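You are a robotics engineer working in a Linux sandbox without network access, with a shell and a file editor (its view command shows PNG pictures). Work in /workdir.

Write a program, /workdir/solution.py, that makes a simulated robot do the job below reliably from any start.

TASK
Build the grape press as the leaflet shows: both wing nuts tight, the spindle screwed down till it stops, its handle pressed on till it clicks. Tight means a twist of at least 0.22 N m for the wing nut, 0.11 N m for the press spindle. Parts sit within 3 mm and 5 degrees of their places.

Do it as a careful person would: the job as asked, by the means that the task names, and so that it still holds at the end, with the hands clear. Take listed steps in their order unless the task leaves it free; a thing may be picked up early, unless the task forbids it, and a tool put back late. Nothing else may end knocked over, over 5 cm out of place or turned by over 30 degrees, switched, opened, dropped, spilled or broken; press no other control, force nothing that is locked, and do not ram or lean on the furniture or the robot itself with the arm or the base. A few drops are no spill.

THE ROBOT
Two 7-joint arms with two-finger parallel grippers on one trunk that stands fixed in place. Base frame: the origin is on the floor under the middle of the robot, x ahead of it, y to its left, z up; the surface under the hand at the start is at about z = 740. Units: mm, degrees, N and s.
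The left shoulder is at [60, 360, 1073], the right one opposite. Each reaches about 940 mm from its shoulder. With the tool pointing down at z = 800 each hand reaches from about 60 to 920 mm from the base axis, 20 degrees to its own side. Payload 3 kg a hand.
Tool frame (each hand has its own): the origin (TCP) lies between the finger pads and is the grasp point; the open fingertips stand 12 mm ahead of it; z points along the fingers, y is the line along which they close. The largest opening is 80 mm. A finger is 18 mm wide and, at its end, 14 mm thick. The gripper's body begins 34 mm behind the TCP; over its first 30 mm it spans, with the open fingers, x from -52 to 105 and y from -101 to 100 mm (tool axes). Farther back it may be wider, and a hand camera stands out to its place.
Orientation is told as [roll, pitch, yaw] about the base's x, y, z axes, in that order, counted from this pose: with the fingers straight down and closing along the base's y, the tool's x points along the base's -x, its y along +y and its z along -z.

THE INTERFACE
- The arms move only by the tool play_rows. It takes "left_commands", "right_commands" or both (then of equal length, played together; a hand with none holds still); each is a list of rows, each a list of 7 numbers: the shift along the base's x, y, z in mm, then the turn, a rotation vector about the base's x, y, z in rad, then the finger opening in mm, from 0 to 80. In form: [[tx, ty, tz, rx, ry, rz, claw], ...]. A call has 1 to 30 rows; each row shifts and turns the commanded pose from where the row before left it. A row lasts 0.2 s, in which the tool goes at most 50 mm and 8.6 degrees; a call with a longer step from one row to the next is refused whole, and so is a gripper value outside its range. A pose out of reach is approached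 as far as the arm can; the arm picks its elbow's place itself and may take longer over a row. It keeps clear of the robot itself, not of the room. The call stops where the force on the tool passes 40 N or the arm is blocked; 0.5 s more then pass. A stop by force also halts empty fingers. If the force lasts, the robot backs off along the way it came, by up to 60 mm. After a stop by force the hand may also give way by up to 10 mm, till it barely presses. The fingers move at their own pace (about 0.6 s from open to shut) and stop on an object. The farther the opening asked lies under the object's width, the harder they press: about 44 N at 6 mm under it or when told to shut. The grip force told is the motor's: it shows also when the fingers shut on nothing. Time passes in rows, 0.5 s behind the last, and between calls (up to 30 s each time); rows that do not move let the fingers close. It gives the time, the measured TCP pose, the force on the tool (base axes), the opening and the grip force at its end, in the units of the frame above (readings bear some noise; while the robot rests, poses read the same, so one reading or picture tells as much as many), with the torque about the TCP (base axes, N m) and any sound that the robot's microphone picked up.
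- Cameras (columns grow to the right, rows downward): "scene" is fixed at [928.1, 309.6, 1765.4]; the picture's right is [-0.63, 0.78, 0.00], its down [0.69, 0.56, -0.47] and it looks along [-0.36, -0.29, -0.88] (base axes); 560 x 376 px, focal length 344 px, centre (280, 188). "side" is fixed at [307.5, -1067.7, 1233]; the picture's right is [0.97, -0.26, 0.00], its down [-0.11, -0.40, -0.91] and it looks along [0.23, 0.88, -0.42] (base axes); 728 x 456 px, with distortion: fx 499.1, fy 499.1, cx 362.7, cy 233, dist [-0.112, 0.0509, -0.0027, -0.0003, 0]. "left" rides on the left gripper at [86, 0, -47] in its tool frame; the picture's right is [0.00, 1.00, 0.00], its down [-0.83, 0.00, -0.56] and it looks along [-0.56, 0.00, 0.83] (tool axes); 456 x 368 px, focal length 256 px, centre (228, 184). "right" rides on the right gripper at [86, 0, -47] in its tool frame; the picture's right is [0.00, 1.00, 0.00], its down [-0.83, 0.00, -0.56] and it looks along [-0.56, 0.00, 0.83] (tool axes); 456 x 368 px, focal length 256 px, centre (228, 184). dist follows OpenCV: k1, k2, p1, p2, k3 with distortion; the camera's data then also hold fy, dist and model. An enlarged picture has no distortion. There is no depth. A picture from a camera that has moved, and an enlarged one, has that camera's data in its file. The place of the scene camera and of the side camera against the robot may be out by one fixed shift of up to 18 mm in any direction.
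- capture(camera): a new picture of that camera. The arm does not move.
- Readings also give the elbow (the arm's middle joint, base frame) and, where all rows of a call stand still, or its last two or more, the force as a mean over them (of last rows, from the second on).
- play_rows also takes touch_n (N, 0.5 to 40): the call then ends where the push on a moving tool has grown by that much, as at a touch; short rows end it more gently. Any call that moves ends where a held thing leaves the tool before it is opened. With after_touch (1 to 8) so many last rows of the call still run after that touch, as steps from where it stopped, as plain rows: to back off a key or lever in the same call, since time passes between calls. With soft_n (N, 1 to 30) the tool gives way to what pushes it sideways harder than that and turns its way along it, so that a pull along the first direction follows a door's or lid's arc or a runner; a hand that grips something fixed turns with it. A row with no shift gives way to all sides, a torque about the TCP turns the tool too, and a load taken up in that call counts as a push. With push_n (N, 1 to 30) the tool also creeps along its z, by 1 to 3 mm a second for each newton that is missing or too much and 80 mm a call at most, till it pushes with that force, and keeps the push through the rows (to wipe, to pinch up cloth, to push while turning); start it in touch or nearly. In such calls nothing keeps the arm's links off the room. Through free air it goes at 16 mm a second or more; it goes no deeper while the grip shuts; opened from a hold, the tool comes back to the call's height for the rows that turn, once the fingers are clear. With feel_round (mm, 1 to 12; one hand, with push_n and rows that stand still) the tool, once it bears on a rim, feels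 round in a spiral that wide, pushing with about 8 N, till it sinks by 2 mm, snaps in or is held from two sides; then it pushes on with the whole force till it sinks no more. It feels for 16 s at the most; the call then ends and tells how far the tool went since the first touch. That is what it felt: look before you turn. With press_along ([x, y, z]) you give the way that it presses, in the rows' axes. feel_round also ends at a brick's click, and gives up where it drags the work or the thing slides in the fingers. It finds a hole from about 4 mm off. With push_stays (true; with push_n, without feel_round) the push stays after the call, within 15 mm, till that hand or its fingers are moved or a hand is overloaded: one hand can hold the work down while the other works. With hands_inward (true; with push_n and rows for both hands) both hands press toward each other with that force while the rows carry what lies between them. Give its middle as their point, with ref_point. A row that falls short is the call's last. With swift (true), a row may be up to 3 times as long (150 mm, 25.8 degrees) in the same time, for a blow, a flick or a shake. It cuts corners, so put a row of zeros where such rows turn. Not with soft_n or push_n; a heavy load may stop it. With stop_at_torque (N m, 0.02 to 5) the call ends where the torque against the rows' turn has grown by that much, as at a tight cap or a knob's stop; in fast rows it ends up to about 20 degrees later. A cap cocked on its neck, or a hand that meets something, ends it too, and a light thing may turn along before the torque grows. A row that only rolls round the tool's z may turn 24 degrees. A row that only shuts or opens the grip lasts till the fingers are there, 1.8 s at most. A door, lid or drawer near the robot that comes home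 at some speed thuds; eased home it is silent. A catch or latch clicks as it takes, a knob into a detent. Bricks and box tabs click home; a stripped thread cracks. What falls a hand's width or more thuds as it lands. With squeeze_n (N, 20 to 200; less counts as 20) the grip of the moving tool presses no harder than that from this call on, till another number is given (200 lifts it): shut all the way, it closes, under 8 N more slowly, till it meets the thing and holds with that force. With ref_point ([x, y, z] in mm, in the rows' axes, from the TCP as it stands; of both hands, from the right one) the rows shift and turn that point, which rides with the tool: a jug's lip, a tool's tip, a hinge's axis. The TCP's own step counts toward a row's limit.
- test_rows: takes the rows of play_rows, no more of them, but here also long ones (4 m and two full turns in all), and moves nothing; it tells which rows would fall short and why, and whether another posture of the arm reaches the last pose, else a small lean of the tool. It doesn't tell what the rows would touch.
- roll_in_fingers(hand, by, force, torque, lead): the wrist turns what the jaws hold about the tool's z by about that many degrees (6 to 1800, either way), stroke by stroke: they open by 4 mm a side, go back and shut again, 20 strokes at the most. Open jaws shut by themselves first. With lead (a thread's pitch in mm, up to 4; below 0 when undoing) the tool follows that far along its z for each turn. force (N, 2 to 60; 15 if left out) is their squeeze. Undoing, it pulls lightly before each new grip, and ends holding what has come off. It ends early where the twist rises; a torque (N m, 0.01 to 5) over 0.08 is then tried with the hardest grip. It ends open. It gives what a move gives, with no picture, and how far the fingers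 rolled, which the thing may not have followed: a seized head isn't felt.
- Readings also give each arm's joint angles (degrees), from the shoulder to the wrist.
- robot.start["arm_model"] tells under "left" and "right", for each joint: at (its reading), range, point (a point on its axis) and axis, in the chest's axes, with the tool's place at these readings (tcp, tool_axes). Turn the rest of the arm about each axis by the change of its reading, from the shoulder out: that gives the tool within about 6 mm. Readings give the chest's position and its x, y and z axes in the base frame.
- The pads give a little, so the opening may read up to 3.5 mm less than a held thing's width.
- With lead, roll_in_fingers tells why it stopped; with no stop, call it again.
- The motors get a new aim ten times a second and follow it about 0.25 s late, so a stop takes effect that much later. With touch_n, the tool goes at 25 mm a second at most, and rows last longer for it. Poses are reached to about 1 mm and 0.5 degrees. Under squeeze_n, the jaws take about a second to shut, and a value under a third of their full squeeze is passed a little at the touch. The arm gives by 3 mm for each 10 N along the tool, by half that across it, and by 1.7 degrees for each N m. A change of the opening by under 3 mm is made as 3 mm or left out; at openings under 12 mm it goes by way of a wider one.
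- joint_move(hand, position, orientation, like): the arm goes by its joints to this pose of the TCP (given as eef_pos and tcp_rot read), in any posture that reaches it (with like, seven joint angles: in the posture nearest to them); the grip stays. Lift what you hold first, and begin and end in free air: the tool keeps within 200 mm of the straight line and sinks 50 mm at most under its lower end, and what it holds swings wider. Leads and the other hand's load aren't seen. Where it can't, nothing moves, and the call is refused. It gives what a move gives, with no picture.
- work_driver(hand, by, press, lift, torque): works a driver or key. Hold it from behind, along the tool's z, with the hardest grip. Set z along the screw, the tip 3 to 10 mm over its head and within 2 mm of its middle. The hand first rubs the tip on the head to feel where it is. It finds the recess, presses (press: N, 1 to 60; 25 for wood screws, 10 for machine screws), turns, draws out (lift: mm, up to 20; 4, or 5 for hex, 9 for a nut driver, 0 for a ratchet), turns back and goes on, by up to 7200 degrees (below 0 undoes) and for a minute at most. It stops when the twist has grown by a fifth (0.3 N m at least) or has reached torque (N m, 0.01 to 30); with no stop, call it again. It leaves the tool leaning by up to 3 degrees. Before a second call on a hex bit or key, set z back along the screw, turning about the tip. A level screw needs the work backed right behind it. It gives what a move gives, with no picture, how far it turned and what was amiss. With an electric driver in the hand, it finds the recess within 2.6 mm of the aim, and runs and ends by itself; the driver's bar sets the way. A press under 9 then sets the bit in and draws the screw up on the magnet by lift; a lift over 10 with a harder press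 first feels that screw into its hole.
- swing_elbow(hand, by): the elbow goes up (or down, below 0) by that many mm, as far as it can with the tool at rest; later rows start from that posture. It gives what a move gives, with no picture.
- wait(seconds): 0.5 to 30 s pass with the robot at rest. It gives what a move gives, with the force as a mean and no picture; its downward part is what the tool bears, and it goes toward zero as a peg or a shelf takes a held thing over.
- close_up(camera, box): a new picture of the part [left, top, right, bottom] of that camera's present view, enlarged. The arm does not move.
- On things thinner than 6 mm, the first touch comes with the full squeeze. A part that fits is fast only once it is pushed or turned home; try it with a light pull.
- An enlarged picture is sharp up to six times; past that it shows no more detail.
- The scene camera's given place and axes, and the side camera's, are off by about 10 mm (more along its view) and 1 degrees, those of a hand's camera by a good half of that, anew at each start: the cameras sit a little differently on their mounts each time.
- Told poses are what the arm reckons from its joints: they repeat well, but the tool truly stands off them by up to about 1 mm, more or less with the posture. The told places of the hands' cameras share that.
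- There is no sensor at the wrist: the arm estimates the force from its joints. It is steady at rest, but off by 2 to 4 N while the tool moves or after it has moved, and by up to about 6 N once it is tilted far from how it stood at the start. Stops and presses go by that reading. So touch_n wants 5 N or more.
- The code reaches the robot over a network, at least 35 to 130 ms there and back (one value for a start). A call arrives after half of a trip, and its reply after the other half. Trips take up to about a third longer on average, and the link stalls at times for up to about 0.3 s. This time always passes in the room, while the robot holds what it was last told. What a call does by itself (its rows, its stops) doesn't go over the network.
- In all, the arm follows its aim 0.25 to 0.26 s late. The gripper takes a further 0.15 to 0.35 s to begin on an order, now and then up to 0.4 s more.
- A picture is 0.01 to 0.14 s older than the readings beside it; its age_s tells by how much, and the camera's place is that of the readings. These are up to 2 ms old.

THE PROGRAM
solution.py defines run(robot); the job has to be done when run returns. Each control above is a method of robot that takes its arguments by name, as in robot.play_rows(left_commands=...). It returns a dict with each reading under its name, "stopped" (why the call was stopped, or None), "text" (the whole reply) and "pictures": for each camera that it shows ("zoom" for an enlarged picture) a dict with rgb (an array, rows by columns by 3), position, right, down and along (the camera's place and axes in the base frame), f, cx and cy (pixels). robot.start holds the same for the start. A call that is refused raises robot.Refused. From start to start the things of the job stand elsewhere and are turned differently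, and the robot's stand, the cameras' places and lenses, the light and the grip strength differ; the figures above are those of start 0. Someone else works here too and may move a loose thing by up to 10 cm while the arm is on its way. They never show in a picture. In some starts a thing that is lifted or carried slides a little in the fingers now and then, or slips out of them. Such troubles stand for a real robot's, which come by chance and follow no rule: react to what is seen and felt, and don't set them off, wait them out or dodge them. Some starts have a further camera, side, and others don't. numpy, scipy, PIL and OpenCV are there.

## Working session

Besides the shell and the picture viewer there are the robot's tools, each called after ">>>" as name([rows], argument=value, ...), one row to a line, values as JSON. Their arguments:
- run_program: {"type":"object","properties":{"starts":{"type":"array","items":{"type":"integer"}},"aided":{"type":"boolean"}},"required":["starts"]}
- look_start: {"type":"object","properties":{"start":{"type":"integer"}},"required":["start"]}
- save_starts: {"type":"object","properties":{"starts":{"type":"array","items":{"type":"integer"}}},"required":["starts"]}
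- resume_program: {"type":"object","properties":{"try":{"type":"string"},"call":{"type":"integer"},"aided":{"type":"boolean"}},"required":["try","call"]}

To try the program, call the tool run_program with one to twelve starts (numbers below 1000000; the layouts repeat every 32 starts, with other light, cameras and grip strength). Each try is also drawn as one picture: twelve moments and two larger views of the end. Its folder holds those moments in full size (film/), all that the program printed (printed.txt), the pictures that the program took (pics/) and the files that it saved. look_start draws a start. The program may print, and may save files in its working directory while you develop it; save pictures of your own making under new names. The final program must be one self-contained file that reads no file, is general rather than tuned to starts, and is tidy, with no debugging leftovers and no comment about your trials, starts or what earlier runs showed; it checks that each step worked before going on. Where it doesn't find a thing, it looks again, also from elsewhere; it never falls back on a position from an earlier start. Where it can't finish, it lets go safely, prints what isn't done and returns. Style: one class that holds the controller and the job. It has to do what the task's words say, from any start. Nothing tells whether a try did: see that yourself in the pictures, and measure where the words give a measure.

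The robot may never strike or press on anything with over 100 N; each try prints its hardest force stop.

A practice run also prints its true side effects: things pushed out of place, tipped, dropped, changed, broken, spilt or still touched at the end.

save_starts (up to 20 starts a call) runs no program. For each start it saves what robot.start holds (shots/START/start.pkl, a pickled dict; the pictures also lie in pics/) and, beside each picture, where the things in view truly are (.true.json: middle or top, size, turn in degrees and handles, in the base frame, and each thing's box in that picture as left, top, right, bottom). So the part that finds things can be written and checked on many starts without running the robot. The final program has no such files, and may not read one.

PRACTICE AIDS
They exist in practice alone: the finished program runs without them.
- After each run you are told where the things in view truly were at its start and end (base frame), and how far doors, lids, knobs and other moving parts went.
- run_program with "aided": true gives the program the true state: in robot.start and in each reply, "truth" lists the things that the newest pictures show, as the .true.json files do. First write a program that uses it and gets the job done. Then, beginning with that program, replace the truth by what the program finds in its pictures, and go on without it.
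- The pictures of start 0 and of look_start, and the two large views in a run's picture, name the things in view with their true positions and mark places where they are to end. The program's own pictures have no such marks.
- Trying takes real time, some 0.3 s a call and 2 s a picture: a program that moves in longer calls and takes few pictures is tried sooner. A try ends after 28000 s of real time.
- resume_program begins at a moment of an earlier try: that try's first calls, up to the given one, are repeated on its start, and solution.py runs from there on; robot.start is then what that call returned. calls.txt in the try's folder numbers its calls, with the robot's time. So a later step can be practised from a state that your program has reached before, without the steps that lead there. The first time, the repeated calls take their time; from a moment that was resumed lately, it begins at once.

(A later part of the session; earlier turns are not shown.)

```bash
cd /workdir; cat src/j_run.py src/z_dev.py; cat tmp/fa.py tmp/nb2.py tmp/plan1.py tmp/wrap.py tmp/wrap_drop.py tmp/dropper2.py tmp/final.py
```

```text
    # The job.

    def due(self):
        """The kind of part that the leaflet asks for next, or None."""
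        return next((kind for kind in STEPS if self.open_places(kind)), None)

    def missing(self):
        kinds = [thing.kind for thing in self.things()]
        return [kind for kind in PROOF for _ in range(COUNTS.get(kind, 1) - kinds.count(kind))]

    def note_seated(self):
        """Counts the loose parts that sit on their places as parts of the press."""
        for thing in list(self.loose):
            rise = (STEPS[thing.kind].entry - 5) * (thing.kind in DRIVEN)
            for place in self.open_places(thing.kind):
                if thing is not self.held and sits(thing.kind, thing.frame, place, rise):
                    self.forget(thing)
                    local = inverse(place) @ thing.frame
                    thing.frame = place @ shift(0, 0, np.clip(local[2, 3], 0, rise)) @ turn("z", heading(local[:, 0]) * (thing.kind == "nut"))
                    thing.place, thing.home = place, not rise
                    self.fixed.append(thing)
                    self.doubted = []
                    self.note(f"MOUNTED {thing.kind}")  #D

    def search(self):
        """Looks for what is missing, each time in another way."""
        self.searches += 1
        if self.searches % 3 == 2:
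            self.look_round(self.first("base").frame[:3, 3])
        else:
            self.look_everywhere(self.searches)

    def move_part(self, due):
        option = self.next_move(due)
        if option is None:
            stuck = next(thing for thing in self.loose if thing.kind == due)
            if stuck is not self.inspected:
                return self.inspect(stuck)
            self.lose(stuck, middle_of(stuck))
            raise RuntimeError(f"no {due} can be picked up")
        thing, move = option
        self.note(f"plan {thing.kind} {show(thing.frame)} {move.hand} lean {lean_of(thing.frame @ move.grip.frame):.0f} slide {move.slide.round()}" + (f" w{move.grip.width} /{lean_of(move.goal @ move.grip.frame):.0f} to {show(move.goal)} cost {move.cost:.0f}" if move.seat else " DRAG"))  #D
        if (tilt_of(thing.frame) > 5 or not thing.resting) and thing is not self.inspected:
            return self.inspect(thing)
        self.hover(move.hand, thing.frame @ move.grip.frame, move.grip.opening)
        if self.confirm(thing):
            self.inspected, thing.looks = None, 0
            thing.moves += 1
            if move.seat is None:
                return self.drag(thing, move)
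            self.pick(thing, move)
            self.put(move)

    def step(self):
        """Does the next thing that the job needs.  Tells whether there was one."""
        if self.bench is None:
            self.survey()
            return True
        self.note_seated()
        self.save()  #D
        due, missing = self.due(), self.missing()
        unfinished = next((thing for thing in self.fixed if thing.kind in STEPS and not thing.home), None)
        self.searches *= bool(missing)
        if self.held:
            self.held.moves += 1
            move = self.grips(self.held) and self.plan(self.held, self.held.kind == due and self.held.moves % 3 != 0)
            self.put(move) if move else self.set_down()
        elif self.doubts:
            self.look_round(self.doubts.pop())
        elif unfinished:
            self.screw_home(unfinished) if unfinished.kind in THREADS else self.press_home(unfinished)
        elif due is None:
            return False
        elif missing and not self.searches or not any(thing.kind == due for thing in self.loose):
            if self.searches >= 6:
                return False
            self.search()
        else:
            self.move_part(due)
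        return True

    def recover(self):
        """After a trouble: gets the hand clear, and notes where to look."""
        self.aim, barred = self.pose(), "out of reach" in self.reading["text"]
        gap, low = self.read("finger_gap"), self.over(self.aim)[2, 3] - self.aim[2, 3] > 5
        if self.held and gap < 1.2:
            self.lose(self.held, self.aim[:3, 3])
            self.held = None
        else:
            self.balks.append((self.hand, self.bound_for))
            self.doubts += [self.aim[:3, 3]] * bool(low and not self.held)
        if not self.held and not self.opening[self.hand]:
            self.jaws(min(gap + 9, 80))
        self.feel_toward(self.over(self.aim), 25)
        if barred:
            self.park()

    def undone(self):
        if self.bench is None:
            return list(STEPS)
        homes = [thing.kind for thing in self.fixed if thing.kind in STEPS and thing.home]
        return [kind for kind in STEPS if homes.count(kind) < COUNTS.get(kind, 1)]

    def run(self):
        troubles, upset = 0, False
        for _ in range(160):
            try:
                if upset:
                    self.recover()
                elif troubles > 24 or not self.step():
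                    break
                upset = False
            except (RuntimeError, self.robot.Refused) as trouble:
                self.note(f"TROUBLE {str(trouble)[:150]} @{traceback.extract_tb(trouble.__traceback__)[2].name}>{traceback.extract_tb(trouble.__traceback__)[-2].name}")  #D
                troubles, upset = troubles + 1, not upset
        with suppress(RuntimeError, self.robot.Refused):
            if self.held:
                self.set_down()
            self.park()
        print("Not done: " + ", ".join(self.undone()) if self.undone() else "The press is built.")


def run(robot):
    PressBuilder(robot).run()


import pickle, os, time, traceback  #D
def show(T): return '(%.1f %.1f %.1f y%.1f t%.1f)' % (*T[:3, 3], heading(T[:3, 0]) if tilt_of(T) < 45 else heading(T[:3, 2]), tilt_of(T))  #D
def delta(a, b, axes=None):  #D
    R = np.eye(3) if axes is None else axes[:3, :3]; p = a[:3, 3] if axes is None else axes[:3, 3]; D = b @ inverse(a)  #D
    return 'd[%.1f %.1f %.1f|%.1f %.1f %.1f]' % (*((carry(D, p) - p) @ R), *(np.degrees(rotvec_of(D)) @ R))  #D
def _note(self, s):  #D
    with open('log.txt', 'a') as f: f.write('%d %.0f %s\n' % (getattr(self, 'calls', 0), self.reading['clock'], s))  #D
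def _trace(self, control, arguments, reply):  #D
    self.calls = getattr(self, 'calls', 0) + 1  #D
    if control in ('capture', 'close_up'): return  #D
    a = {k: (len(v) if k.endswith('commands') else v) for k, v in arguments.items()}  #D
    with open('trace.txt', 'a') as f: f.write('%d %.1f %s %s | %s %s F%s T%s gap %s J%s | %s\n' % (self.calls, self.reading['clock'], control, a, self.read('eef_pos').tolist(), self.read('tcp_rot').tolist(), self.read('force').tolist(), self.read('ft_torque').tolist(), self.read('finger_gap'), self.read('joint angles').round().astype(int).tolist(), reply.get('stopped')))  #D
    with open('text.txt', 'a') as f: f.write('== %d\n%s\n' % (self.calls, '\n'.join(l for l in reply['text'].split('\n') if not l.startswith(('left_', 'right_', 'chest', 'clock')))))  #D
def _keep(self, name, views, *more):  #D
    os.makedirs('kept', exist_ok=True); pickle.dump((views, more, self.things()), open('kept/%d_%s.pkl' % (self.calls, name), 'wb'))  #D
def _save(self):  #D
    os.makedirs('state', exist_ok=True)  #D
    pickle.dump({k: v for k, v in vars(self).items() if k not in ('robot', 'mapped', 'reading')} | {'reading': {k: v for k, v in self.reading.items() if k != 'pictures'}, 'mapped': None}, open('state/%d.pkl' % self.calls, 'wb'))  #D
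def resumed(robot, tr, call):  #D
    j = PressBuilder.__new__(PressBuilder); j.__dict__.update(pickle.load(open(f'/workdir/runs/{tr}/state/{call}.pkl', 'rb'))); j.robot = robot; j.reading.update(robot.start); j.aim = getattr(j, 'aim', j.pose()); return j  #D
PressBuilder.note, PressBuilder.trace, PressBuilder.keep, PressBuilder.save = _note, _trace, _keep, _save  #D
from x import *
import re,glob
run=sys.argv[1]
T={int(l.split()[0]):l for l in open(f'/workdir/runs/{run}/trace.txt')}
S=sorted(int(f.split('/')[-1][:-4]) for f in glob.glob(f'/workdir/runs/{run}/state/*.pkl'))
for c in map(int,sys.argv[2:]):
    j=load(run,max(s for s in S if s<c)); l=T[c]; hand='left' if 'left' in l.split('|')[0] else 'right'
    J=np.radians(eval(re.search(r' J(\[[^]]*\])',l)[1])); arm=j.arms[hand]; f,_,pts,axes=arm_pose(arm,J); easy=j.posture(hand,f)
    back, inward = -axes[4] * np.sign(axes[4] @ (pts[5] - pts[3])), axes[5] * -np.sign(arm.axes[5, 1] * arm.shoulder[1])
    print(c,hand,np.degrees(J).round(),'easy',np.degrees(easy).round(),'wrist',pts[5].round(),'elbow',pts[3].round())
    for name,q in(('real',J),('easy',easy)):
        w=wrist_skin(arm,q); h=w[:,2]-j.relief()[1][cells_of(w)]; k=h.argmin(); print('   ',name,'headroom %.0f'%h[k],w[k].round(),'ball',k//48, 'h3 %.0f'%headroom(j.relief()[3],w))
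    for t in j.fixed:
        if t.kind in('base','leaflet'):
            p=skin_of(t); d,_=cKDTree(wrist_skin(arm,J)).query(p); q=p[d.argmin()]; print('   ',t.kind,'nearest %.0f'%d.min(),q.round(),'back %.0f inward %.0f other %.0f'%((q-pts[5])@back,(q-pts[5])@inward,(q-pts[5])@np.cross(back,inward)))
from nb import *
for run,c in (('035_start99',2104),('035_start115',1242)):
    j=before(run,c); t=next(t for t in j.loose if t.kind=='nut'); relief=j.relief(t); T=time.time()
    print(run,t.frame[2,:3].round(2),'shunned',j.shunned,'balks',len(j.balks))
    print('  picks',[(p.hand[0],round(p.cost,1),round(lean_of(t.frame@p.grip.frame)),round((t.frame@p.grip.frame)[2,1],2),p.grip.width) for p in islice(j.picks(t,lambda g:True,relief,[np.zeros(3)]),12)])
    mtb=j.move_to_bench; bm=j.best_move
    def best_move(kind,picks,seats,relief):
        picks=list(picks); m=bm(kind,picks,seats,relief)
        if seats and seats[0].place is None: print('     picks',len(picks),'seats',len(seats),'tilt %.0f'%tilt_of(seats[0].frame),seats[0].tips,m and m.cost)
        elif not seats: print('     no seats')
        return m
    j.best_move=best_move
    print('  tipping',len(tipping_frames(t)),j.plan(t,True))
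from loadS import *
class R: pass
import glob
def make(n):
    d=sorted(glob.glob(f'/workdir/runs/*_start{n}/state'))[-1]; f=min(glob.glob(d+'/*.pkl'),key=lambda f:int(f.split('/')[-1][:-4]))
    j=PressBuilder.__new__(PressBuilder); j.__dict__.update(pickle.load(open(f,'rb'))); j.balks=[]; j.shunned=[]
    return j
def draw(j,name,marks=()):
    r=relief_of(j.things())[0]; im=cv2.applyColorMap(np.uint8(np.clip((r-740)*1.3,0,255)),cv2.COLORMAP_TURBO)
    for mark in marks: c=cells_of(middle_of(mark)[None]); cv2.circle(im,(int(c[1][0]),int(c[0][0])),20,(255,255,255),1)
    lo,hi=np.array(cells_of(j.bench)).T
    cv2.imwrite(name,im[lo[0]:hi[0],lo[1]:hi[1]][::-1,::-1])
if __name__=='__main__':
  for n in map(int,sys.argv[1:]):
    j=make(n); out=[]; T=time.time()
    for kind in STEPS:
        for _ in range(16):
            c=[t for t in j.loose if t.kind==kind]
            if not c: break
            t=time.time(); o=j.next_move(kind); t=time.time()-t
            if not o:
                out.append(kind+' NONE'+show(inverse(j.first('base').frame)@c[0].frame)); draw(j,f'none{n}{kind}.png',c); pickle.dump((j.fixed,j.loose),open(f'none{n}{kind}.pkl','wb'))
                j.forget(c[0]); j.fixed.append(Item(kind=kind,frame=j.open_places(kind)[0])); continue
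            thing,m=o; j.hand=m.hand; thing.moves+=1
            if m.seat is None:
                out.append(thing.kind+' DRAG%s lean %d (%.0fs)'%(m.slide.round().tolist(),lean_of(thing.frame@m.grip.frame),t)); thing.frame=shift(m.slide)@thing.frame; thing.shut_in=None; continue
            final=m.seat.place is not None
            s=thing.kind[:3]+('' if final else '>')+' %s%d/%d'%(m.hand[0].upper(),lean_of(thing.frame@m.grip.frame),lean_of(m.goal@m.grip.frame))+('c%d'%m.cost if m.cost>(15 if final else 30) else '')+('(%.0fs)'%t if t>14 else '')+('s%d'%np.linalg.norm(m.slide) if m.slide.any() else '')
            thing.frame=tidied(thing.kind,m.goal); thing.resting=True; thing.shut_in=False
            if final: j.forget(thing); j.fixed.append(thing); thing.frame=m.seat.place
            if s[5:] not in('0/0','7/7','14/14','15/15'): out.append(s)
        else: out.append('LOOP')
    print(n,'%.0fs'%(time.time()-T),'; '.join(out),flush=True)
import sys,os; sys.path.insert(0,'/workdir')
os.environ['OMP_NUM_THREADS']='1'
from press import *
def run(robot):
    j=PressBuilder(robot)
    try: j.run()
    except Exception: j.note('CRASH '+traceback.format_exc()); print(traceback.format_exc()[-300:])
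import sys,os; sys.path.insert(0,'/workdir'); sys.path.insert(0,'/workdir/tmp')
os.environ['OMP_NUM_THREADS']='1'
from press import *
from dropper2 import sabotage
def run(robot):
    j=PressBuilder(robot)
    dice=np.random.default_rng(int(abs(sum(robot.start['left_eef_pos']))*10+abs(sum(robot.start['right_eef_pos']))*1000))
    drops={'stave':[int(dice.integers(1,9))]}
    for k in dice.choice(['ram','hoop','sleeve','beam','nut','spindle','handle'],3,replace=False,p=[.1,.1,.17,.1,.21,.15,.17]): drops[str(k)]=[int(dice.integers(1,COUNTS.get(k,1)+1))]
    sabotage(j,drops,dice)
    try: j.run()
    except Exception: j.note('CRASH '+traceback.format_exc()); print(traceback.format_exc()[-300:])
"""Practice harness: lets go of parts on the way, near the press."""
from press import *
def sabotage(j, drops, dice, near=(110,210)):
    """drops: {kind: [n-th put of that kind, ...]}"""
    put=j.put; count={}
    def bad_put(move):
        kind=j.held.kind
        if move.seat.place is not None:
            count[kind]=count.get(kind,0)+1
            if count[kind] in drops.get(kind,()):
                goal=j.over(shift(0,0,move.seat.entry+8)@move.goal@j.held.grip.frame); d=dice.uniform(*near); base=j.first('base').frame[:2,3]
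                share=next((s for s in np.arange(0,1,.02) if np.linalg.norm((j.aim+s*(goal-j.aim))[:2,3]-base)<d),0.9)
                mid=j.aim.copy(); mid[:2,3]+=share*(goal-j.aim)[:2,3]
                mid=j.over(mid@turn('x',dice.uniform(-8,8))@turn('y',dice.uniform(-15,15)))
                if j.posture(j.hand,mid) is None: return put(move)
                j.travel(mid)
                j.note(f'DROP {kind} from {show(inverse(j.first("base").frame)@mid@inverse(j.held.grip.frame))}')
                j.jaws(80); j.play([shift(0,0,30)@j.aim]); j.jaws(0)
                raise RuntimeError('dropped for practice')
        return put(move)
    j.put=bad_put
    save=j.save
    def quiet_save():
        del j.put,j.save; save(); j.put,j.save=bad_put,quiet_save
    j.save=quiet_save
"""final.py: writes the self-contained solution.py"""
import glob,re
s=''.join(l for f in sorted(glob.glob('/workdir/src/*.py')) if 'z_dev' not in f for l in open(f) if not l.rstrip().endswith('#D'))
open('/workdir/solution.py','w').write(s.rstrip()+'\n'); print(s.count('\n'),'lines')
```

```bash
cd /workdir; cat src/g_robot.py
```

```text
# Camera stops of the survey as (x, y, yaw) from the press base, for the left hand and mirrored for the right.
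SURVEY = [(-250, 490, -40), (-250, 260, 0), (-60, 350, 0), (-10, 540, -90), (170, 440, -140), (130, 230, -175),
          (120, 260, -70), (30, 130, 55), (-220, 60, 50), (-150, 230, -80)]
# Views of the base that calibrate a camera: the hand's yaw from the arm's direction, its pitch and the distance.
CALIBRATION = [(-180, 5, 330), (-115, 25, 290), (-45, 0, 340), (25, 15, 300), (90, 10, 330)]


class PressBuilder:
    """Builds the grape press with the robot's two hands, one at work at a time."""

    def __init__(self, robot):
        self.robot = robot
        self.reading = dict(robot.start)
        self.arms = {hand: arm_of(robot.start["arm_model"][hand], robot.start["chest position"]) for hand in HANDS}
        self.opening = {hand: 80.0 for hand in HANDS}
        self.mount = {hand: np.eye(4) for hand in HANDS}
        self.tint = {hand: bench_tint([robot.start["pictures"][hand]["rgb"]]) for hand in HANDS}
        self.hand, self.held = "right", None
        self.aim = self.pose()
        self.fixed, self.loose, self.bench = [], [], None
        self.mapped, self.inspected, self.heard = None, None, ""
        self.doubts, self.doubted, self.shunned, self.searches = [], [], [], 0
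        self.bound_for, self.balks = self.aim, []

    # What is known of the scene.

    def things(self, but=None):
        return [thing for thing in self.fixed + self.loose if thing is not but]

    def first(self, kind):
        return next((thing for thing in self.fixed if thing.kind == kind), None)

    def relief(self, but=None):
        key = b"".join(thing.frame.tobytes() for thing in self.things(but))
        if self.mapped is None or self.mapped[0] != key:
            self.mapped = key, relief_of(self.things(but))
        return self.mapped[1]

    # Moving the hand that is at work.

    def call(self, control, **arguments):
        reply = getattr(self.robot, control)(**arguments)
        self.reading.update(reply)
        self.heard += str(reply.get("heard") or "")
        self.trace(control, arguments, reply)  #D
        return reply

    def read(self, name):
        return np.array(self.reading[f"{self.hand}_{name}"])

    def pose(self):
        rotation = Rotation.from_euler("xyz", self.read("tcp_rot"), degrees=True)
        return shift(self.read("eef_pos")) @ spin(rotation.as_rotvec()) @ DOWN

    def play(self, frames, rest=0, **options):
        """Moves the tool's aim through the frames and lets it rest for some rows.  Tells why it was stopped, or None."""
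        opening = self.opening[self.hand]
        rows = rows_of(self.aim, frames, opening) + [[0.0] * 6 + [opening]] * rest
        for first in range(0, len(rows), 30):
            reply = self.call("play_rows", **{self.hand + "_commands": rows[first:first + 30]}, **options)
            if reply["stopped"] or "out of reach" in reply["text"]:
                self.aim = self.pose()
                if not reply["stopped"]:
                    raise RuntimeError("the arm fell short")
                return reply["stopped"]
        self.aim = self.pose() if "push_n" in options else [self.aim, *frames][-1]
        return None

    def jaws(self, opening):
        self.opening[self.hand] = float(opening)
        self.play([], rest=1)

    def feel_toward(self, goal, force=8):
        """Moves slowly in a straight line, slowest near its end.  Tells whether it touched something."""
        frames = path(self.aim, goal, 2.5)
        return bool(self.play(frames[3:-6:4] + frames[-6:], touch_n=force))

    def glide(self, frames, rest=0):
        """Moves through free air, and raises where the tool does not arrive."""
        goal = [self.aim, *frames][-1]
        for _ in range(3):
            stopped = self.play(frames, rest)
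            miss = max(gap_between(self.pose(), goal), 1.5 * angle_between(self.pose(), goal))
            if stopped or not 2 < miss < 15:
                break
            self.aim = self.pose()
            frames = path(self.aim, goal, 10)
        if stopped or miss > 5:
            raise RuntimeError(stopped or "the arm is held up")

    def posture(self, hand, frame, margin=6.0):
        return posture_for(self.arms[hand], SIDE[hand], frame, margin)

    def room_aside(self, hand, tool, joints):
        """How much room a hand and its wrist have to spare beside the two shoulders."""
        body, wrist = carry(tool, hand_skin(50)[1][::5])[:, :2], arm_pose(self.arms[hand], joints)[2][5][:2]
        own, other = (self.arms[side].shoulder[:2] for side in sorted(HANDS, key=lambda side: side != hand))
        return min(np.linalg.norm(body - own, axis=1).min() - 115, np.linalg.norm(body - other, axis=1).min() - 140,
                   np.linalg.norm(wrist - other) - 265)

    def balk_cost(self, hand, tool):
        """A cost for each time that the hand has had trouble at such a frame, or near it."""
        aways = [(np.linalg.norm((frame - tool)[:2, 3]), angle_between(frame, tool)) for side, frame in self.balks if side == hand]
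        return sum(12 * (gap < 30 and angle < 25) + 3 * (gap < 100) for gap, angle in aways)

    def within_reach(self, frame):
        """The frame, moved toward or away from the shoulder as far as the arm needs."""
        outward = turn("z", bearing(self.arms[self.hand], frame))[:3, 0]
        moved = (shift(outward * step) @ frame for step in sorted(range(-400, 201, 20), key=abs))
        return next((near for near in moved if self.posture(self.hand, near, 12) is not None), None)

    def safe_level(self):
        """The level that is over all loose things, wherever they may be."""
        if self.first("leaflet") is None:
            return BENCH_Z + 290
        tops = [carry(thing.frame, SHAPES[thing.kind].corners)[:, 2].max() for thing in self.loose if thing is not self.held]
        tops += [BENCH_Z + SHAPES[kind].corners[:, 2].max() for kind in ("stand", *self.missing())]
        return min(max(tops), BENCH_Z + 95) + 20

    def over(self, frame, more=0):
        """The frame, raised till the arm and what it holds are well over everything, or by more than that."""
        points = [*hand_skin(round(max(self.opening[self.hand], 50)))]
        if self.held:
            points.append(carry(inverse(self.held.grip.frame), SHAPES[self.held.kind].skin))
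        points = carry(frame, np.vstack(points))
        joints = self.posture(self.hand, frame)
        if joints is not None:
            points = np.vstack([points, wrist_skin(self.arms[self.hand], joints)])
        rise = max(self.safe_level() - points[:, 2].min(), -headroom(self.relief(self.held)[-1], points))
        return shift(0, 0, max(0, rise + more)) @ frame

    def travel(self, goal, rest=0):
        """Takes the tool round the shoulder and over all that is in the way, to a frame that is over everything."""
        start, posture, self.bound_for = self.aim, self.posture(self.hand, goal), goal
        roll = 0.0 if posture is None else np.degrees(posture[6]) - self.read("joint angles")[6]
        frames = [start, *path(start, goal, 38, SIDE[self.hand] * roll, self.arms[self.hand])]
        rises, rows = np.array([self.over(frame)[2, 3] - frame[2, 3] for frame in frames]), np.arange(len(frames))
        needs = np.where(rises > 2, rises + [frame[2, 3] for frame in frames], 0)
        heights = (needs - 25 * np.maximum(np.abs(rows - rows[:, None]) - 1, 0)).max(axis=1)
        frames = [shift(0, 0, max(0, height - frame[2, 3])) @ frame for frame, height in zip(frames, heights)]
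        self.glide(path(start, frames[0], 20) + frames[1:] + path(frames[-1], goal, 20), rest)
        if self.wound_up() > 20:
            self.raise_elbow(rest)

    def raise_elbow(self, rest):
        """Swings the elbow up.  The tool dips while it swings, so it is lifted for that."""
        start = self.aim
        self.glide(path(start, self.over(start, 50), 20))
        with suppress(self.robot.Refused):
            self.call("swing_elbow", hand=self.hand, by=400)
        self.glide(path(self.aim, start, 20), rest)

    def wound_up(self):
        """How far the shoulder's joints are from those of the easy posture."""
        easy = self.posture(self.hand, self.aim)
        return 0.0 if easy is None else np.abs(np.degrees(easy) - self.read("joint angles"))[:3].max()

    def park(self):
        """Takes the hand out of the way and unwinds the arm.  Where the usual way is barred, the arm goes by its joints."""
        goal = tool_frame((250, 680 * SIDE[self.hand], 1130))
        try:
            self.travel(goal)
        except RuntimeError:
            self.play(path(self.aim, shift(0, 0, max(0, goal[2, 3] - self.aim[2, 3])) @ self.aim, 20))
        if self.aim[2, 3] > goal[2, 3] - 30 and (self.wound_up() > 20 or gap_between(self.aim, goal) > 5):
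            with suppress(self.robot.Refused):
                self.call("joint_move", hand=self.hand, position=goal[:3, 3].tolist(), orientation=[0, 0, 0],
                          like=np.degrees(self.posture(self.hand, goal)).tolist())
            self.aim = self.pose()
        if gap_between(self.aim, goal) > 30:
            raise RuntimeError("the arm does not get out of the way")

    def work_with(self, hand):
        if hand != self.hand or self.wound_up() > 70:
            self.park()
        if hand != self.hand:
            self.hand = hand
            self.aim = self.pose()

    # Looking.

    def view_of(self, picture):
        view = make_view(picture, self.tint[self.hand], self.mount[self.hand])
        view.screens = [(FINGERS[side], self.pose() @ shift(0, side * self.read("finger_gap") / 2, 0)) for side in (-1, 1)]
        return view

    def snap(self):
        return self.view_of(self.call("capture", camera=self.hand)["pictures"][self.hand])

    def enlarge(self, box):
        return self.view_of(self.call("close_up", camera=self.hand, box=[float(edge) for edge in box])["pictures"]["zoom"])

    def fine_view(self):
        view = self.snap()
        width, height = view.size // 2
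        return mosaic(view, [self.enlarge((left, top, left + width, top + height)) for left in (0, width) for top in (0, height)])

    def zoom_on(self, view, points, border=6):
        """An enlarged picture of the part of a view that holds the points."""
        pixels = np.clip(project(view, points)[0], 0, view.size)
        low, high = pixels.min(0) - border, pixels.max(0) + border
        size = view.size * np.clip(((high - low) / view.size).max(), 1 / 5, 1)
        if size[0] > 0.85 * view.size[0]:
            return view
        corner = np.clip((low + high - size) / 2, 0, view.size - size)
        zoom = self.enlarge((*corner, *(corner + size)))
        (left, top), (right, bottom) = np.round([corner, corner + size]).astype(int)
        zoom.bench[0] = view.bench[0] + np.log((zoom.rgb.mean() + 6) / (view.rgb[top:bottom, left:right].mean() + 6))
        return zoom

    def stops_round(self, points, distance, count, but=None):
        """Frames of the tool whose camera sees the points, from directions as unlike as can be."""
        middle, options = points.mean(axis=0), []
        for yaw in range(0, 360, 30):
            for pitch in (15, -10, 35):
                tool = self.over(tool_for_sight(middle, distance, yaw, pitch))
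                joints, eye = self.posture(self.hand, tool, 12), carry(tool, CAMERA)
                if joints is not None and unit(middle - eye) @ tool[:3, :3] @ SIGHT > 0.92 and self.room_aside(self.hand, tool, joints) > 40:
                    seen = unhidden(Item(frame=shift(eye)), points, placed(self.things(but))).mean()
                    worth = seen + 0.3 * (pitch == 15) - 0.1 * self.balk_cost(self.hand, tool)
                    options.append(Item(tool=tool, sight=unit(middle - eye), roll=joints[6], merit=worth))
        chosen = []
        for _ in range(min(count, len(options))):
            chosen.append(max(options, key=lambda stop: stop.merit + 2 * min(
                [np.linalg.norm(stop.sight - other.sight) for other in chosen] + [0.6])))
        return [stop.tool for stop in sorted(chosen, key=lambda stop: stop.roll, reverse=self.read("joint angles")[6] > -45)]

    def nearest_hand(self, point):
        """The hand that is best placed to look at a point."""
        return min(HANDS, key=lambda hand: np.linalg.norm(self.arms[hand].shoulder - point) - 150 * (hand == self.hand))

    def go_look(self, stop):
        """Travels to a stop of the camera, or as far as the arm gets."""
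        try:
            self.travel(stop, rest=3)
        except RuntimeError:
            if self.reading["stopped"]:
                raise
            self.balks.append((self.hand, stop))
            self.play([], rest=3)

    def locate_base(self):
        """Where the red pan of the press stands out as a disc."""
        grid = np.dstack(np.meshgrid(np.arange(150, 950, 4.0), np.arange(-600, 600, 4.0), BENCH_Z + 57))
        radius = np.hypot(*np.mgrid[-28:29, -28:29])
        disc, ring = radius < 19, (radius > 22) & (radius < 28)
        for hand, y in (("left", 30), ("right", -30), ("right", -330), ("left", 330)):
            self.work_with(hand)
            self.go_look(tool_for_camera((530, y, 1290), 0, 32))
            view = self.snap()
            self.tint[hand] = view.bench[1:] = bench_tint([view.raw])
            pixels = project(view, grid)[0]
            red = cv2.remap(paint_likeness(RED, tones(smoothed(view.rgb, 1)) - view.bench), np.float32(pixels), None, cv2.INTER_LINEAR)
            scores = cv2.filter2D(red * in_picture(view, pixels), -1, disc / disc.sum() - ring / ring.sum())
            if scores.max() > 0.4:
                return grid.reshape(-1, 3)[scores.argmax()]
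        raise RuntimeError("the press base is not in sight")

    def survey_views(self, middle, variant=0):
        """Fine views of the bench on the working hand's side of the press; each variant has stops of its own."""
        side, views = SIDE[self.hand], []
        stops = SURVEY + np.random.default_rng(variant).uniform(-1, 1, (len(SURVEY), 3)) * (70, 70, 25) * bool(variant)
        for x, y, yaw in stops[::1 if abs(self.pose()[1, 3] - middle[1]) > 350 else -1]:
            stop = self.within_reach(tool_for_camera((middle[0] + x, middle[1] + side * y, 1135), side * yaw, 14))
            if stop is not None:
                self.go_look(self.over(stop))
                views.append(self.fine_view())
        return views

    def calibration_views(self, middle):
        side, views = SIDE[self.hand], []
        for yaw, pitch, distance in CALIBRATION[::-side]:
            stop = tool_for_sight(middle, distance, heading(middle - self.arms[self.hand].shoulder) + side * yaw, pitch)
            stop = self.within_reach(self.over(stop))
            if stop is not None:
                self.go_look(stop)
                views.append(self.snap())
                views.append(self.zoom_on(views[-1], middle + lathe((85, 0))))
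        return views

    def survey(self):
        """Finds the base, calibrates both cameras on it, and finds the bench and all that is on it."""
        middle, views, bases = self.locate_base(), [], []
        for hand in sorted(HANDS, key=lambda hand: hand != self.hand):
            self.work_with(hand)
            if views:
                wide, near = self.survey_views(middle), self.calibration_views(middle)
            else:
                near, wide = self.calibration_views(middle), self.survey_views(middle)
            self.tint[hand] = bench_tint([view.raw for view in wide])
            for view in near + wide:
                view.bench[1:] = self.tint[hand]
            bases.append(calibrate(list({id(view): view for view in near + wide}.values()), shift(*middle[:2], BENCH_Z)))
            self.note(f"calibrated {hand} {show(bases[-1].frame)} {bases[-1].score:.2f}")  #D
            if bases[-1].score < 0.42:
                raise RuntimeError("the press base does not look as it should")
            self.mount[hand] = inverse(wide[0].told) @ wide[0].frame
            views += wide + near[::2]
        base = shift(*np.mean([found.frame[:2, 3] for found in bases], axis=0), BENCH_Z)
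        base = base @ turn("z", np.mean([heading(found.frame[:, 0]) for found in bases]))
        self.bench = bench_top(views, base)
        self.fixed = [Item(kind="base", frame=base, resting=True), *find_leaflet(views, base)]
        self.take_stock(views, *self.bench)

    def take_stock(self, views, low, high, top=112):
        """Checks the loose things between two corners against the views, and looks there for what is missing."""
        for thing in list(self.loose):
            if inside_by((low, high), middle_of(thing)) > 20:
                near = best_views(views, carry(thing.frame, probes_of(thing.kind).inner[:12]), 6)
                seen = prove(near, thing, 4, placed(self.things(thing)), 250)
                if seen.score < 0.7 * PROOF[thing.kind]:
                    self.note(f"gone {thing.kind} {show(thing.frame)} {seen.score:.2f}")  #D
                    self.forget(thing)
        low, high = np.maximum(low, self.bench[0]), np.minimum(high, self.bench[1])
        box, strictness = (np.r_[low, BENCH_Z], np.r_[high, BENCH_Z + top]), 1 - 0.05 * self.searches
        for thing in find_things(views, self.missing(), self.things(), self.bench, *box, strictness):
            thing.frame, thing.shut_in, thing.moves, thing.looks = tidied(thing.kind, thing.frame), None, 0, 0
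            (self.fixed if thing.kind in FIXTURES else self.loose).append(thing)
            self.note(f"found {thing.kind} {show(thing.frame)} {thing.score:.2f} {'' if thing.resting else 'free'}")  #D

    def forget(self, thing):
        self.loose = [other for other in self.loose if other is not thing]

    def lose(self, thing, point):
        """Forgets where a thing is, and notes where to look for it."""
        self.forget(thing)
        self.doubts.append(point)

    def look_round(self, point):
        """Takes stock of the things round a point."""
        self.work_with(self.nearest_hand(point))
        self.opening[self.hand], views = 80.0, []
        for stop in self.stops_round(np.r_[point[:2], BENCH_Z + 30] + lathe((90, 0), sides=8), 360, 5):
            self.go_look(stop)
            views.append(self.fine_view())
        self.keep("round", views, point)  #D
        by_press = np.linalg.norm((point - self.first("base").frame[:3, 3])[:2]) < 220
        self.take_stock(views, point[:2] - 160, point[:2] + 160, 250 if by_press else 112)

    def look_everywhere(self, variant):
        views = []
        for hand in sorted(HANDS, key=lambda hand: hand != self.hand):
            self.work_with(hand)
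            self.opening[hand] = 80.0
            views += self.survey_views(self.first("base").frame[:3, 3], variant)
        self.keep("everywhere", views)  #D
        self.take_stock(views, *self.bench)

    def close_view(self, thing):
        return self.zoom_on(self.snap(), carry(thing.frame, SHAPES[thing.kind].corners), 16)

    def bar_for(self, kind):
        """The least score of a close look.  It sinks where parts of a kind fail it, for the light may be poor."""
        return PROOF[kind] * (1.2 - 0.12 * min(self.doubted.count(kind), 3))

    def inspect(self, thing):
        """Corrects a loose thing's frame by looks from three sides.  Raises where it isn't there."""
        self.work_with(self.nearest_hand(middle_of(thing)))
        views = []
        for stop in self.stops_round(carry(thing.frame, probes_of(thing.kind).inner[:30]), 210, 3, thing):
            self.go_look(stop)
            views.append(self.close_view(thing))
        others = placed(self.things(thing))
        seen = max((prove(views, guess, reach, others) for guess in [thing, *lookalikes(thing)] for reach in (3, 9)), key=merit)
        self.keep("inspect", views, thing, seen)  #D
        self.note(f"inspect {thing.kind} {seen.score:.2f} {show(thing.frame)} -> {show(seen.frame)} {len(views)} {'' if seen.resting else 'free'}")  #D
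        if seen.score < self.bar_for(thing.kind):
            self.doubted.append(thing.kind)
            self.lose(thing, middle_of(thing))
            raise RuntimeError(f"the {thing.kind} is not where it was")
        thing.frame, thing.resting, self.inspected = tidied(thing.kind, seen.frame), seen.resting, thing

    def confirm(self, thing):
        """Checks a loose thing's frame by one close look, or by more where that leaves a doubt.  Tells whether it held good."""
        view, others = self.close_view(thing), placed(self.things(thing))
        near, far = (prove([view], thing, reach, others) for reach in (2.5, 9))
        moved = far.score > near.score + 0.1
        self.keep("confirm", [view], thing, far if moved else near)  #D
        self.note(f"confirm {thing.kind} {near.score:.2f} {delta(thing.frame, near.frame)} far {far.score:.2f} {delta(thing.frame, far.frame)}")  #D
        thing.looks += 1
        if thing is self.inspected and thing.looks > 2:
            return True
        if moved or near.score < self.bar_for(thing.kind) * (0.5 if thing is self.inspected else 1):
            self.inspect(thing)
            return False
        if thing.resting and thing is not self.inspected:
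            thing.frame = tidied(thing.kind, near.frame)
        return True
```

```bash
cd /workdir; cat src/a_geom.py | sed -n 1,175p
```

```text
"""Builds the grape press of the leaflet.

The hand cameras are calibrated on the press base, and every part is found by laying a model of its
edges on their pictures.  The parts then go on in the leaflet's order: staves, ram, hoop, sleeves, beam,
wing nuts, spindle, handle.  For each one a planner picks a hand and a grip, and first moves the part, or
what is in its way, where no grip would serve.  Each pick, seat, thread and click is checked; what slips
or has been moved is looked for again.
"""

from contextlib import suppress
from functools import cache, partial
from itertools import islice, product
from types import SimpleNamespace as Item

import cv2
import numpy as np
from scipy import ndimage
from scipy.spatial import ConvexHull, cKDTree
from scipy.spatial.transform import Rotation

# Rigid frames are 4 x 4 matrices; lengths are in mm, angles in degrees.


def shift(x, y=0.0, z=0.0):
    frame = np.eye(4)
    frame[:3, 3] = x if np.ndim(x) else (x, y, z)
    return frame


def spin(rotvec):
    frame = np.eye(4)
    frame[:3, :3] = Rotation.from_rotvec(rotvec).as_matrix()
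    return frame


def turn(axis, degrees):
    return spin(np.radians(degrees) * np.eye(3)["xyz".index(axis)])


def inverse(frame):
    back = np.eye(4)
    back[:3, :3] = frame[:3, :3].T
    back[:3, 3] = -frame[:3, :3].T @ frame[:3, 3]
    return back


def carry(frame, points):
    return np.asarray(points, float) @ frame[:3, :3].T + frame[:3, 3]


def rotvec_of(frame):
    return Rotation.from_matrix(frame[:3, :3]).as_rotvec()


def angle_between(a, b):
    return np.degrees(np.linalg.norm(rotvec_of(a @ inverse(b))))


def gap_between(a, b):
    return np.linalg.norm(a[:3, 3] - b[:3, 3])


def tilt_of(frame):
    return np.degrees(np.arccos(np.clip(frame[2, 2], -1, 1)))


def heading(vector):
    return np.degrees(np.arctan2(vector[1], vector[0]))


def unit(vectors):
    vectors = np.asarray(vectors, float)
    return vectors / np.sqrt(np.einsum("...i,...i", vectors, vectors) + 1e-18)[..., None]


def wrap(degrees, period=360.0):
    return (degrees + period / 2) % period - period / 2


def nudged(frame, change, pivot):
    """The frame shifted by change[:3] and turned by change[3:] (rad) about a point."""
    return shift(pivot + change[:3]) @ spin(change[3:]) @ shift(-pivot) @ frame


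# Shapes are unions of convex solids.  They carry samples of the edges that a camera can
# see (place, direction and the normals of the two faces that meet there).


def edge_samples(start, end, normal_a, normal_b, spacing, soft=False, lift=0.0):
    start, end = np.asarray(start, float), np.asarray(end, float)
    length = np.linalg.norm(end - start)
    count = max(1, round(length / spacing))
    rows = np.empty((count, 15))
    rows[:, 0:3] = start + ((np.arange(count) + 0.5) / count)[:, None] * (end - start)
    rows[:, 3:] = *unit(end - start), *unit(normal_a), *unit(normal_b), soft, lift, length / count
    return rows


def solid(points, paint, spacing=3.0, drawn=True):
    hull = ConvexHull(points)
    planes = hull.equations
    edges = [np.empty((0, 15))]
    for a, neighbours in enumerate(hull.neighbors if drawn else ()):
        for b in neighbours[neighbours > a]:
            cosine = planes[a, :3] @ planes[b, :3]
            if cosine < 0.9999:
                ends = hull.points[np.intersect1d(hull.simplices[a], hull.simplices[b])]
                edges.append(edge_samples(*ends, planes[a, :3], planes[b, :3], spacing, cosine > 0.95))
    return Item(corners=hull.points[hull.vertices], faces=hull.points[hull.simplices], paint=paint,
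                planes=np.unique(np.round(planes, 4) + 0.0, axis=0), edges=np.vstack(edges))


def slab(*levels):
    """Corners of a stack of rectangles, each given as (half x, half y, z)."""
    return np.array([(i * x, j * y, z) for x, y, z in levels for i in (-1, 1) for j in (-1, 1)], float)


def lathe(*levels, sides=24):
    """Corners of a stack of circles, each given as (radius, z)."""
    angles = np.arange(sides) * 2 * np.pi / sides
    return np.vstack([np.c_[r * np.cos(angles), r * np.sin(angles), np.full(sides, z)] for r, z in levels])


def outline(corners, paint, spacing=3.0, wall=None, lift=0.0):
    """The rim of a hole in a level face; with wall, a lower rim that shows where its wall does."""
    corners = np.asarray(corners, float)
    edges = []
    for start, end in zip(corners, np.roll(corners, -1, axis=0)):
        inward = unit(corners.mean(0) - (start + end) / 2)
        normal = (0, 0, 1) if wall is None else inward * wall + (0, 0, 1 - abs(wall))
        edges.append(edge_samples(start, end, normal, normal, spacing, lift=lift))
    return Item(corners=None, paint=paint, edges=np.vstack(edges))


def skin(pieces, spacing):
    """Points that cover the faces of the solids."""
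    points = []
    for piece in pieces:
        for face in piece.faces:
            steps = int(np.linalg.norm(face - np.roll(face, 1, axis=0), axis=1).max() / spacing) + 2
            i, j = np.triu_indices(steps + 1)
            points.append(np.c_[i, j - i, steps - j] @ face / steps)
    points = np.vstack(points)
    corners = np.vstack([piece.corners for piece in pieces])
    _, first = np.unique(np.round(points / spacing), axis=0, return_index=True)
    return np.vstack([points[first], corners])


def shape(*pieces, spacing=3.0):
    solids = [piece for piece in pieces if piece.corners is not None]
    corners = np.vstack([piece.corners for piece in solids])
    middle = (corners.min(0) + corners.max(0)) / 2
    return Item(solids=solids, corners=corners, middle=middle, skin=skin(solids, spacing),
                radius=np.linalg.norm(corners - middle, axis=1).max(),
                edges=np.vstack([piece.edges for piece in pieces]),
                paint=np.concatenate([np.full(len(piece.edges), piece.paint) for piece in pieces]),
                planes=np.vstack([piece.planes for piece in solids]),
                starts=np.cumsum([0] + [len(piece.planes) for piece in solids])[:-1])


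def hidden_by(body, points, eye):
    """Which points (in the shape's frame) the shape hides from the eye."""
    normals, offsets = body.planes[:, :3], body.planes[:, 3]
    outside = points @ normals.T + offsets + 0.25
    rate = (eye - points) @ normals.T
    crossing = -outside / np.where(np.abs(rate) < 1e-6, 1e-6, rate)
    enters = np.maximum.reduceat(np.where(rate < -1e-6, crossing, 0.0), body.starts, axis=1)
    leaves = np.minimum.reduceat(np.where(rate < -1e-6, 1.0, crossing), body.starts, axis=1)
    return (np.maximum(enters, 0) < np.minimum(leaves, 1)).any(axis=1)


def depth_in(body, points):
    """How deep points (in the shape's frame) lie inside the shape; below zero outside it."""
    outside = points @ body.planes[:, :3].T + body.planes[:, 3]
    return -np.maximum.reduceat(outside, body.starts, axis=1).min(axis=1)
```

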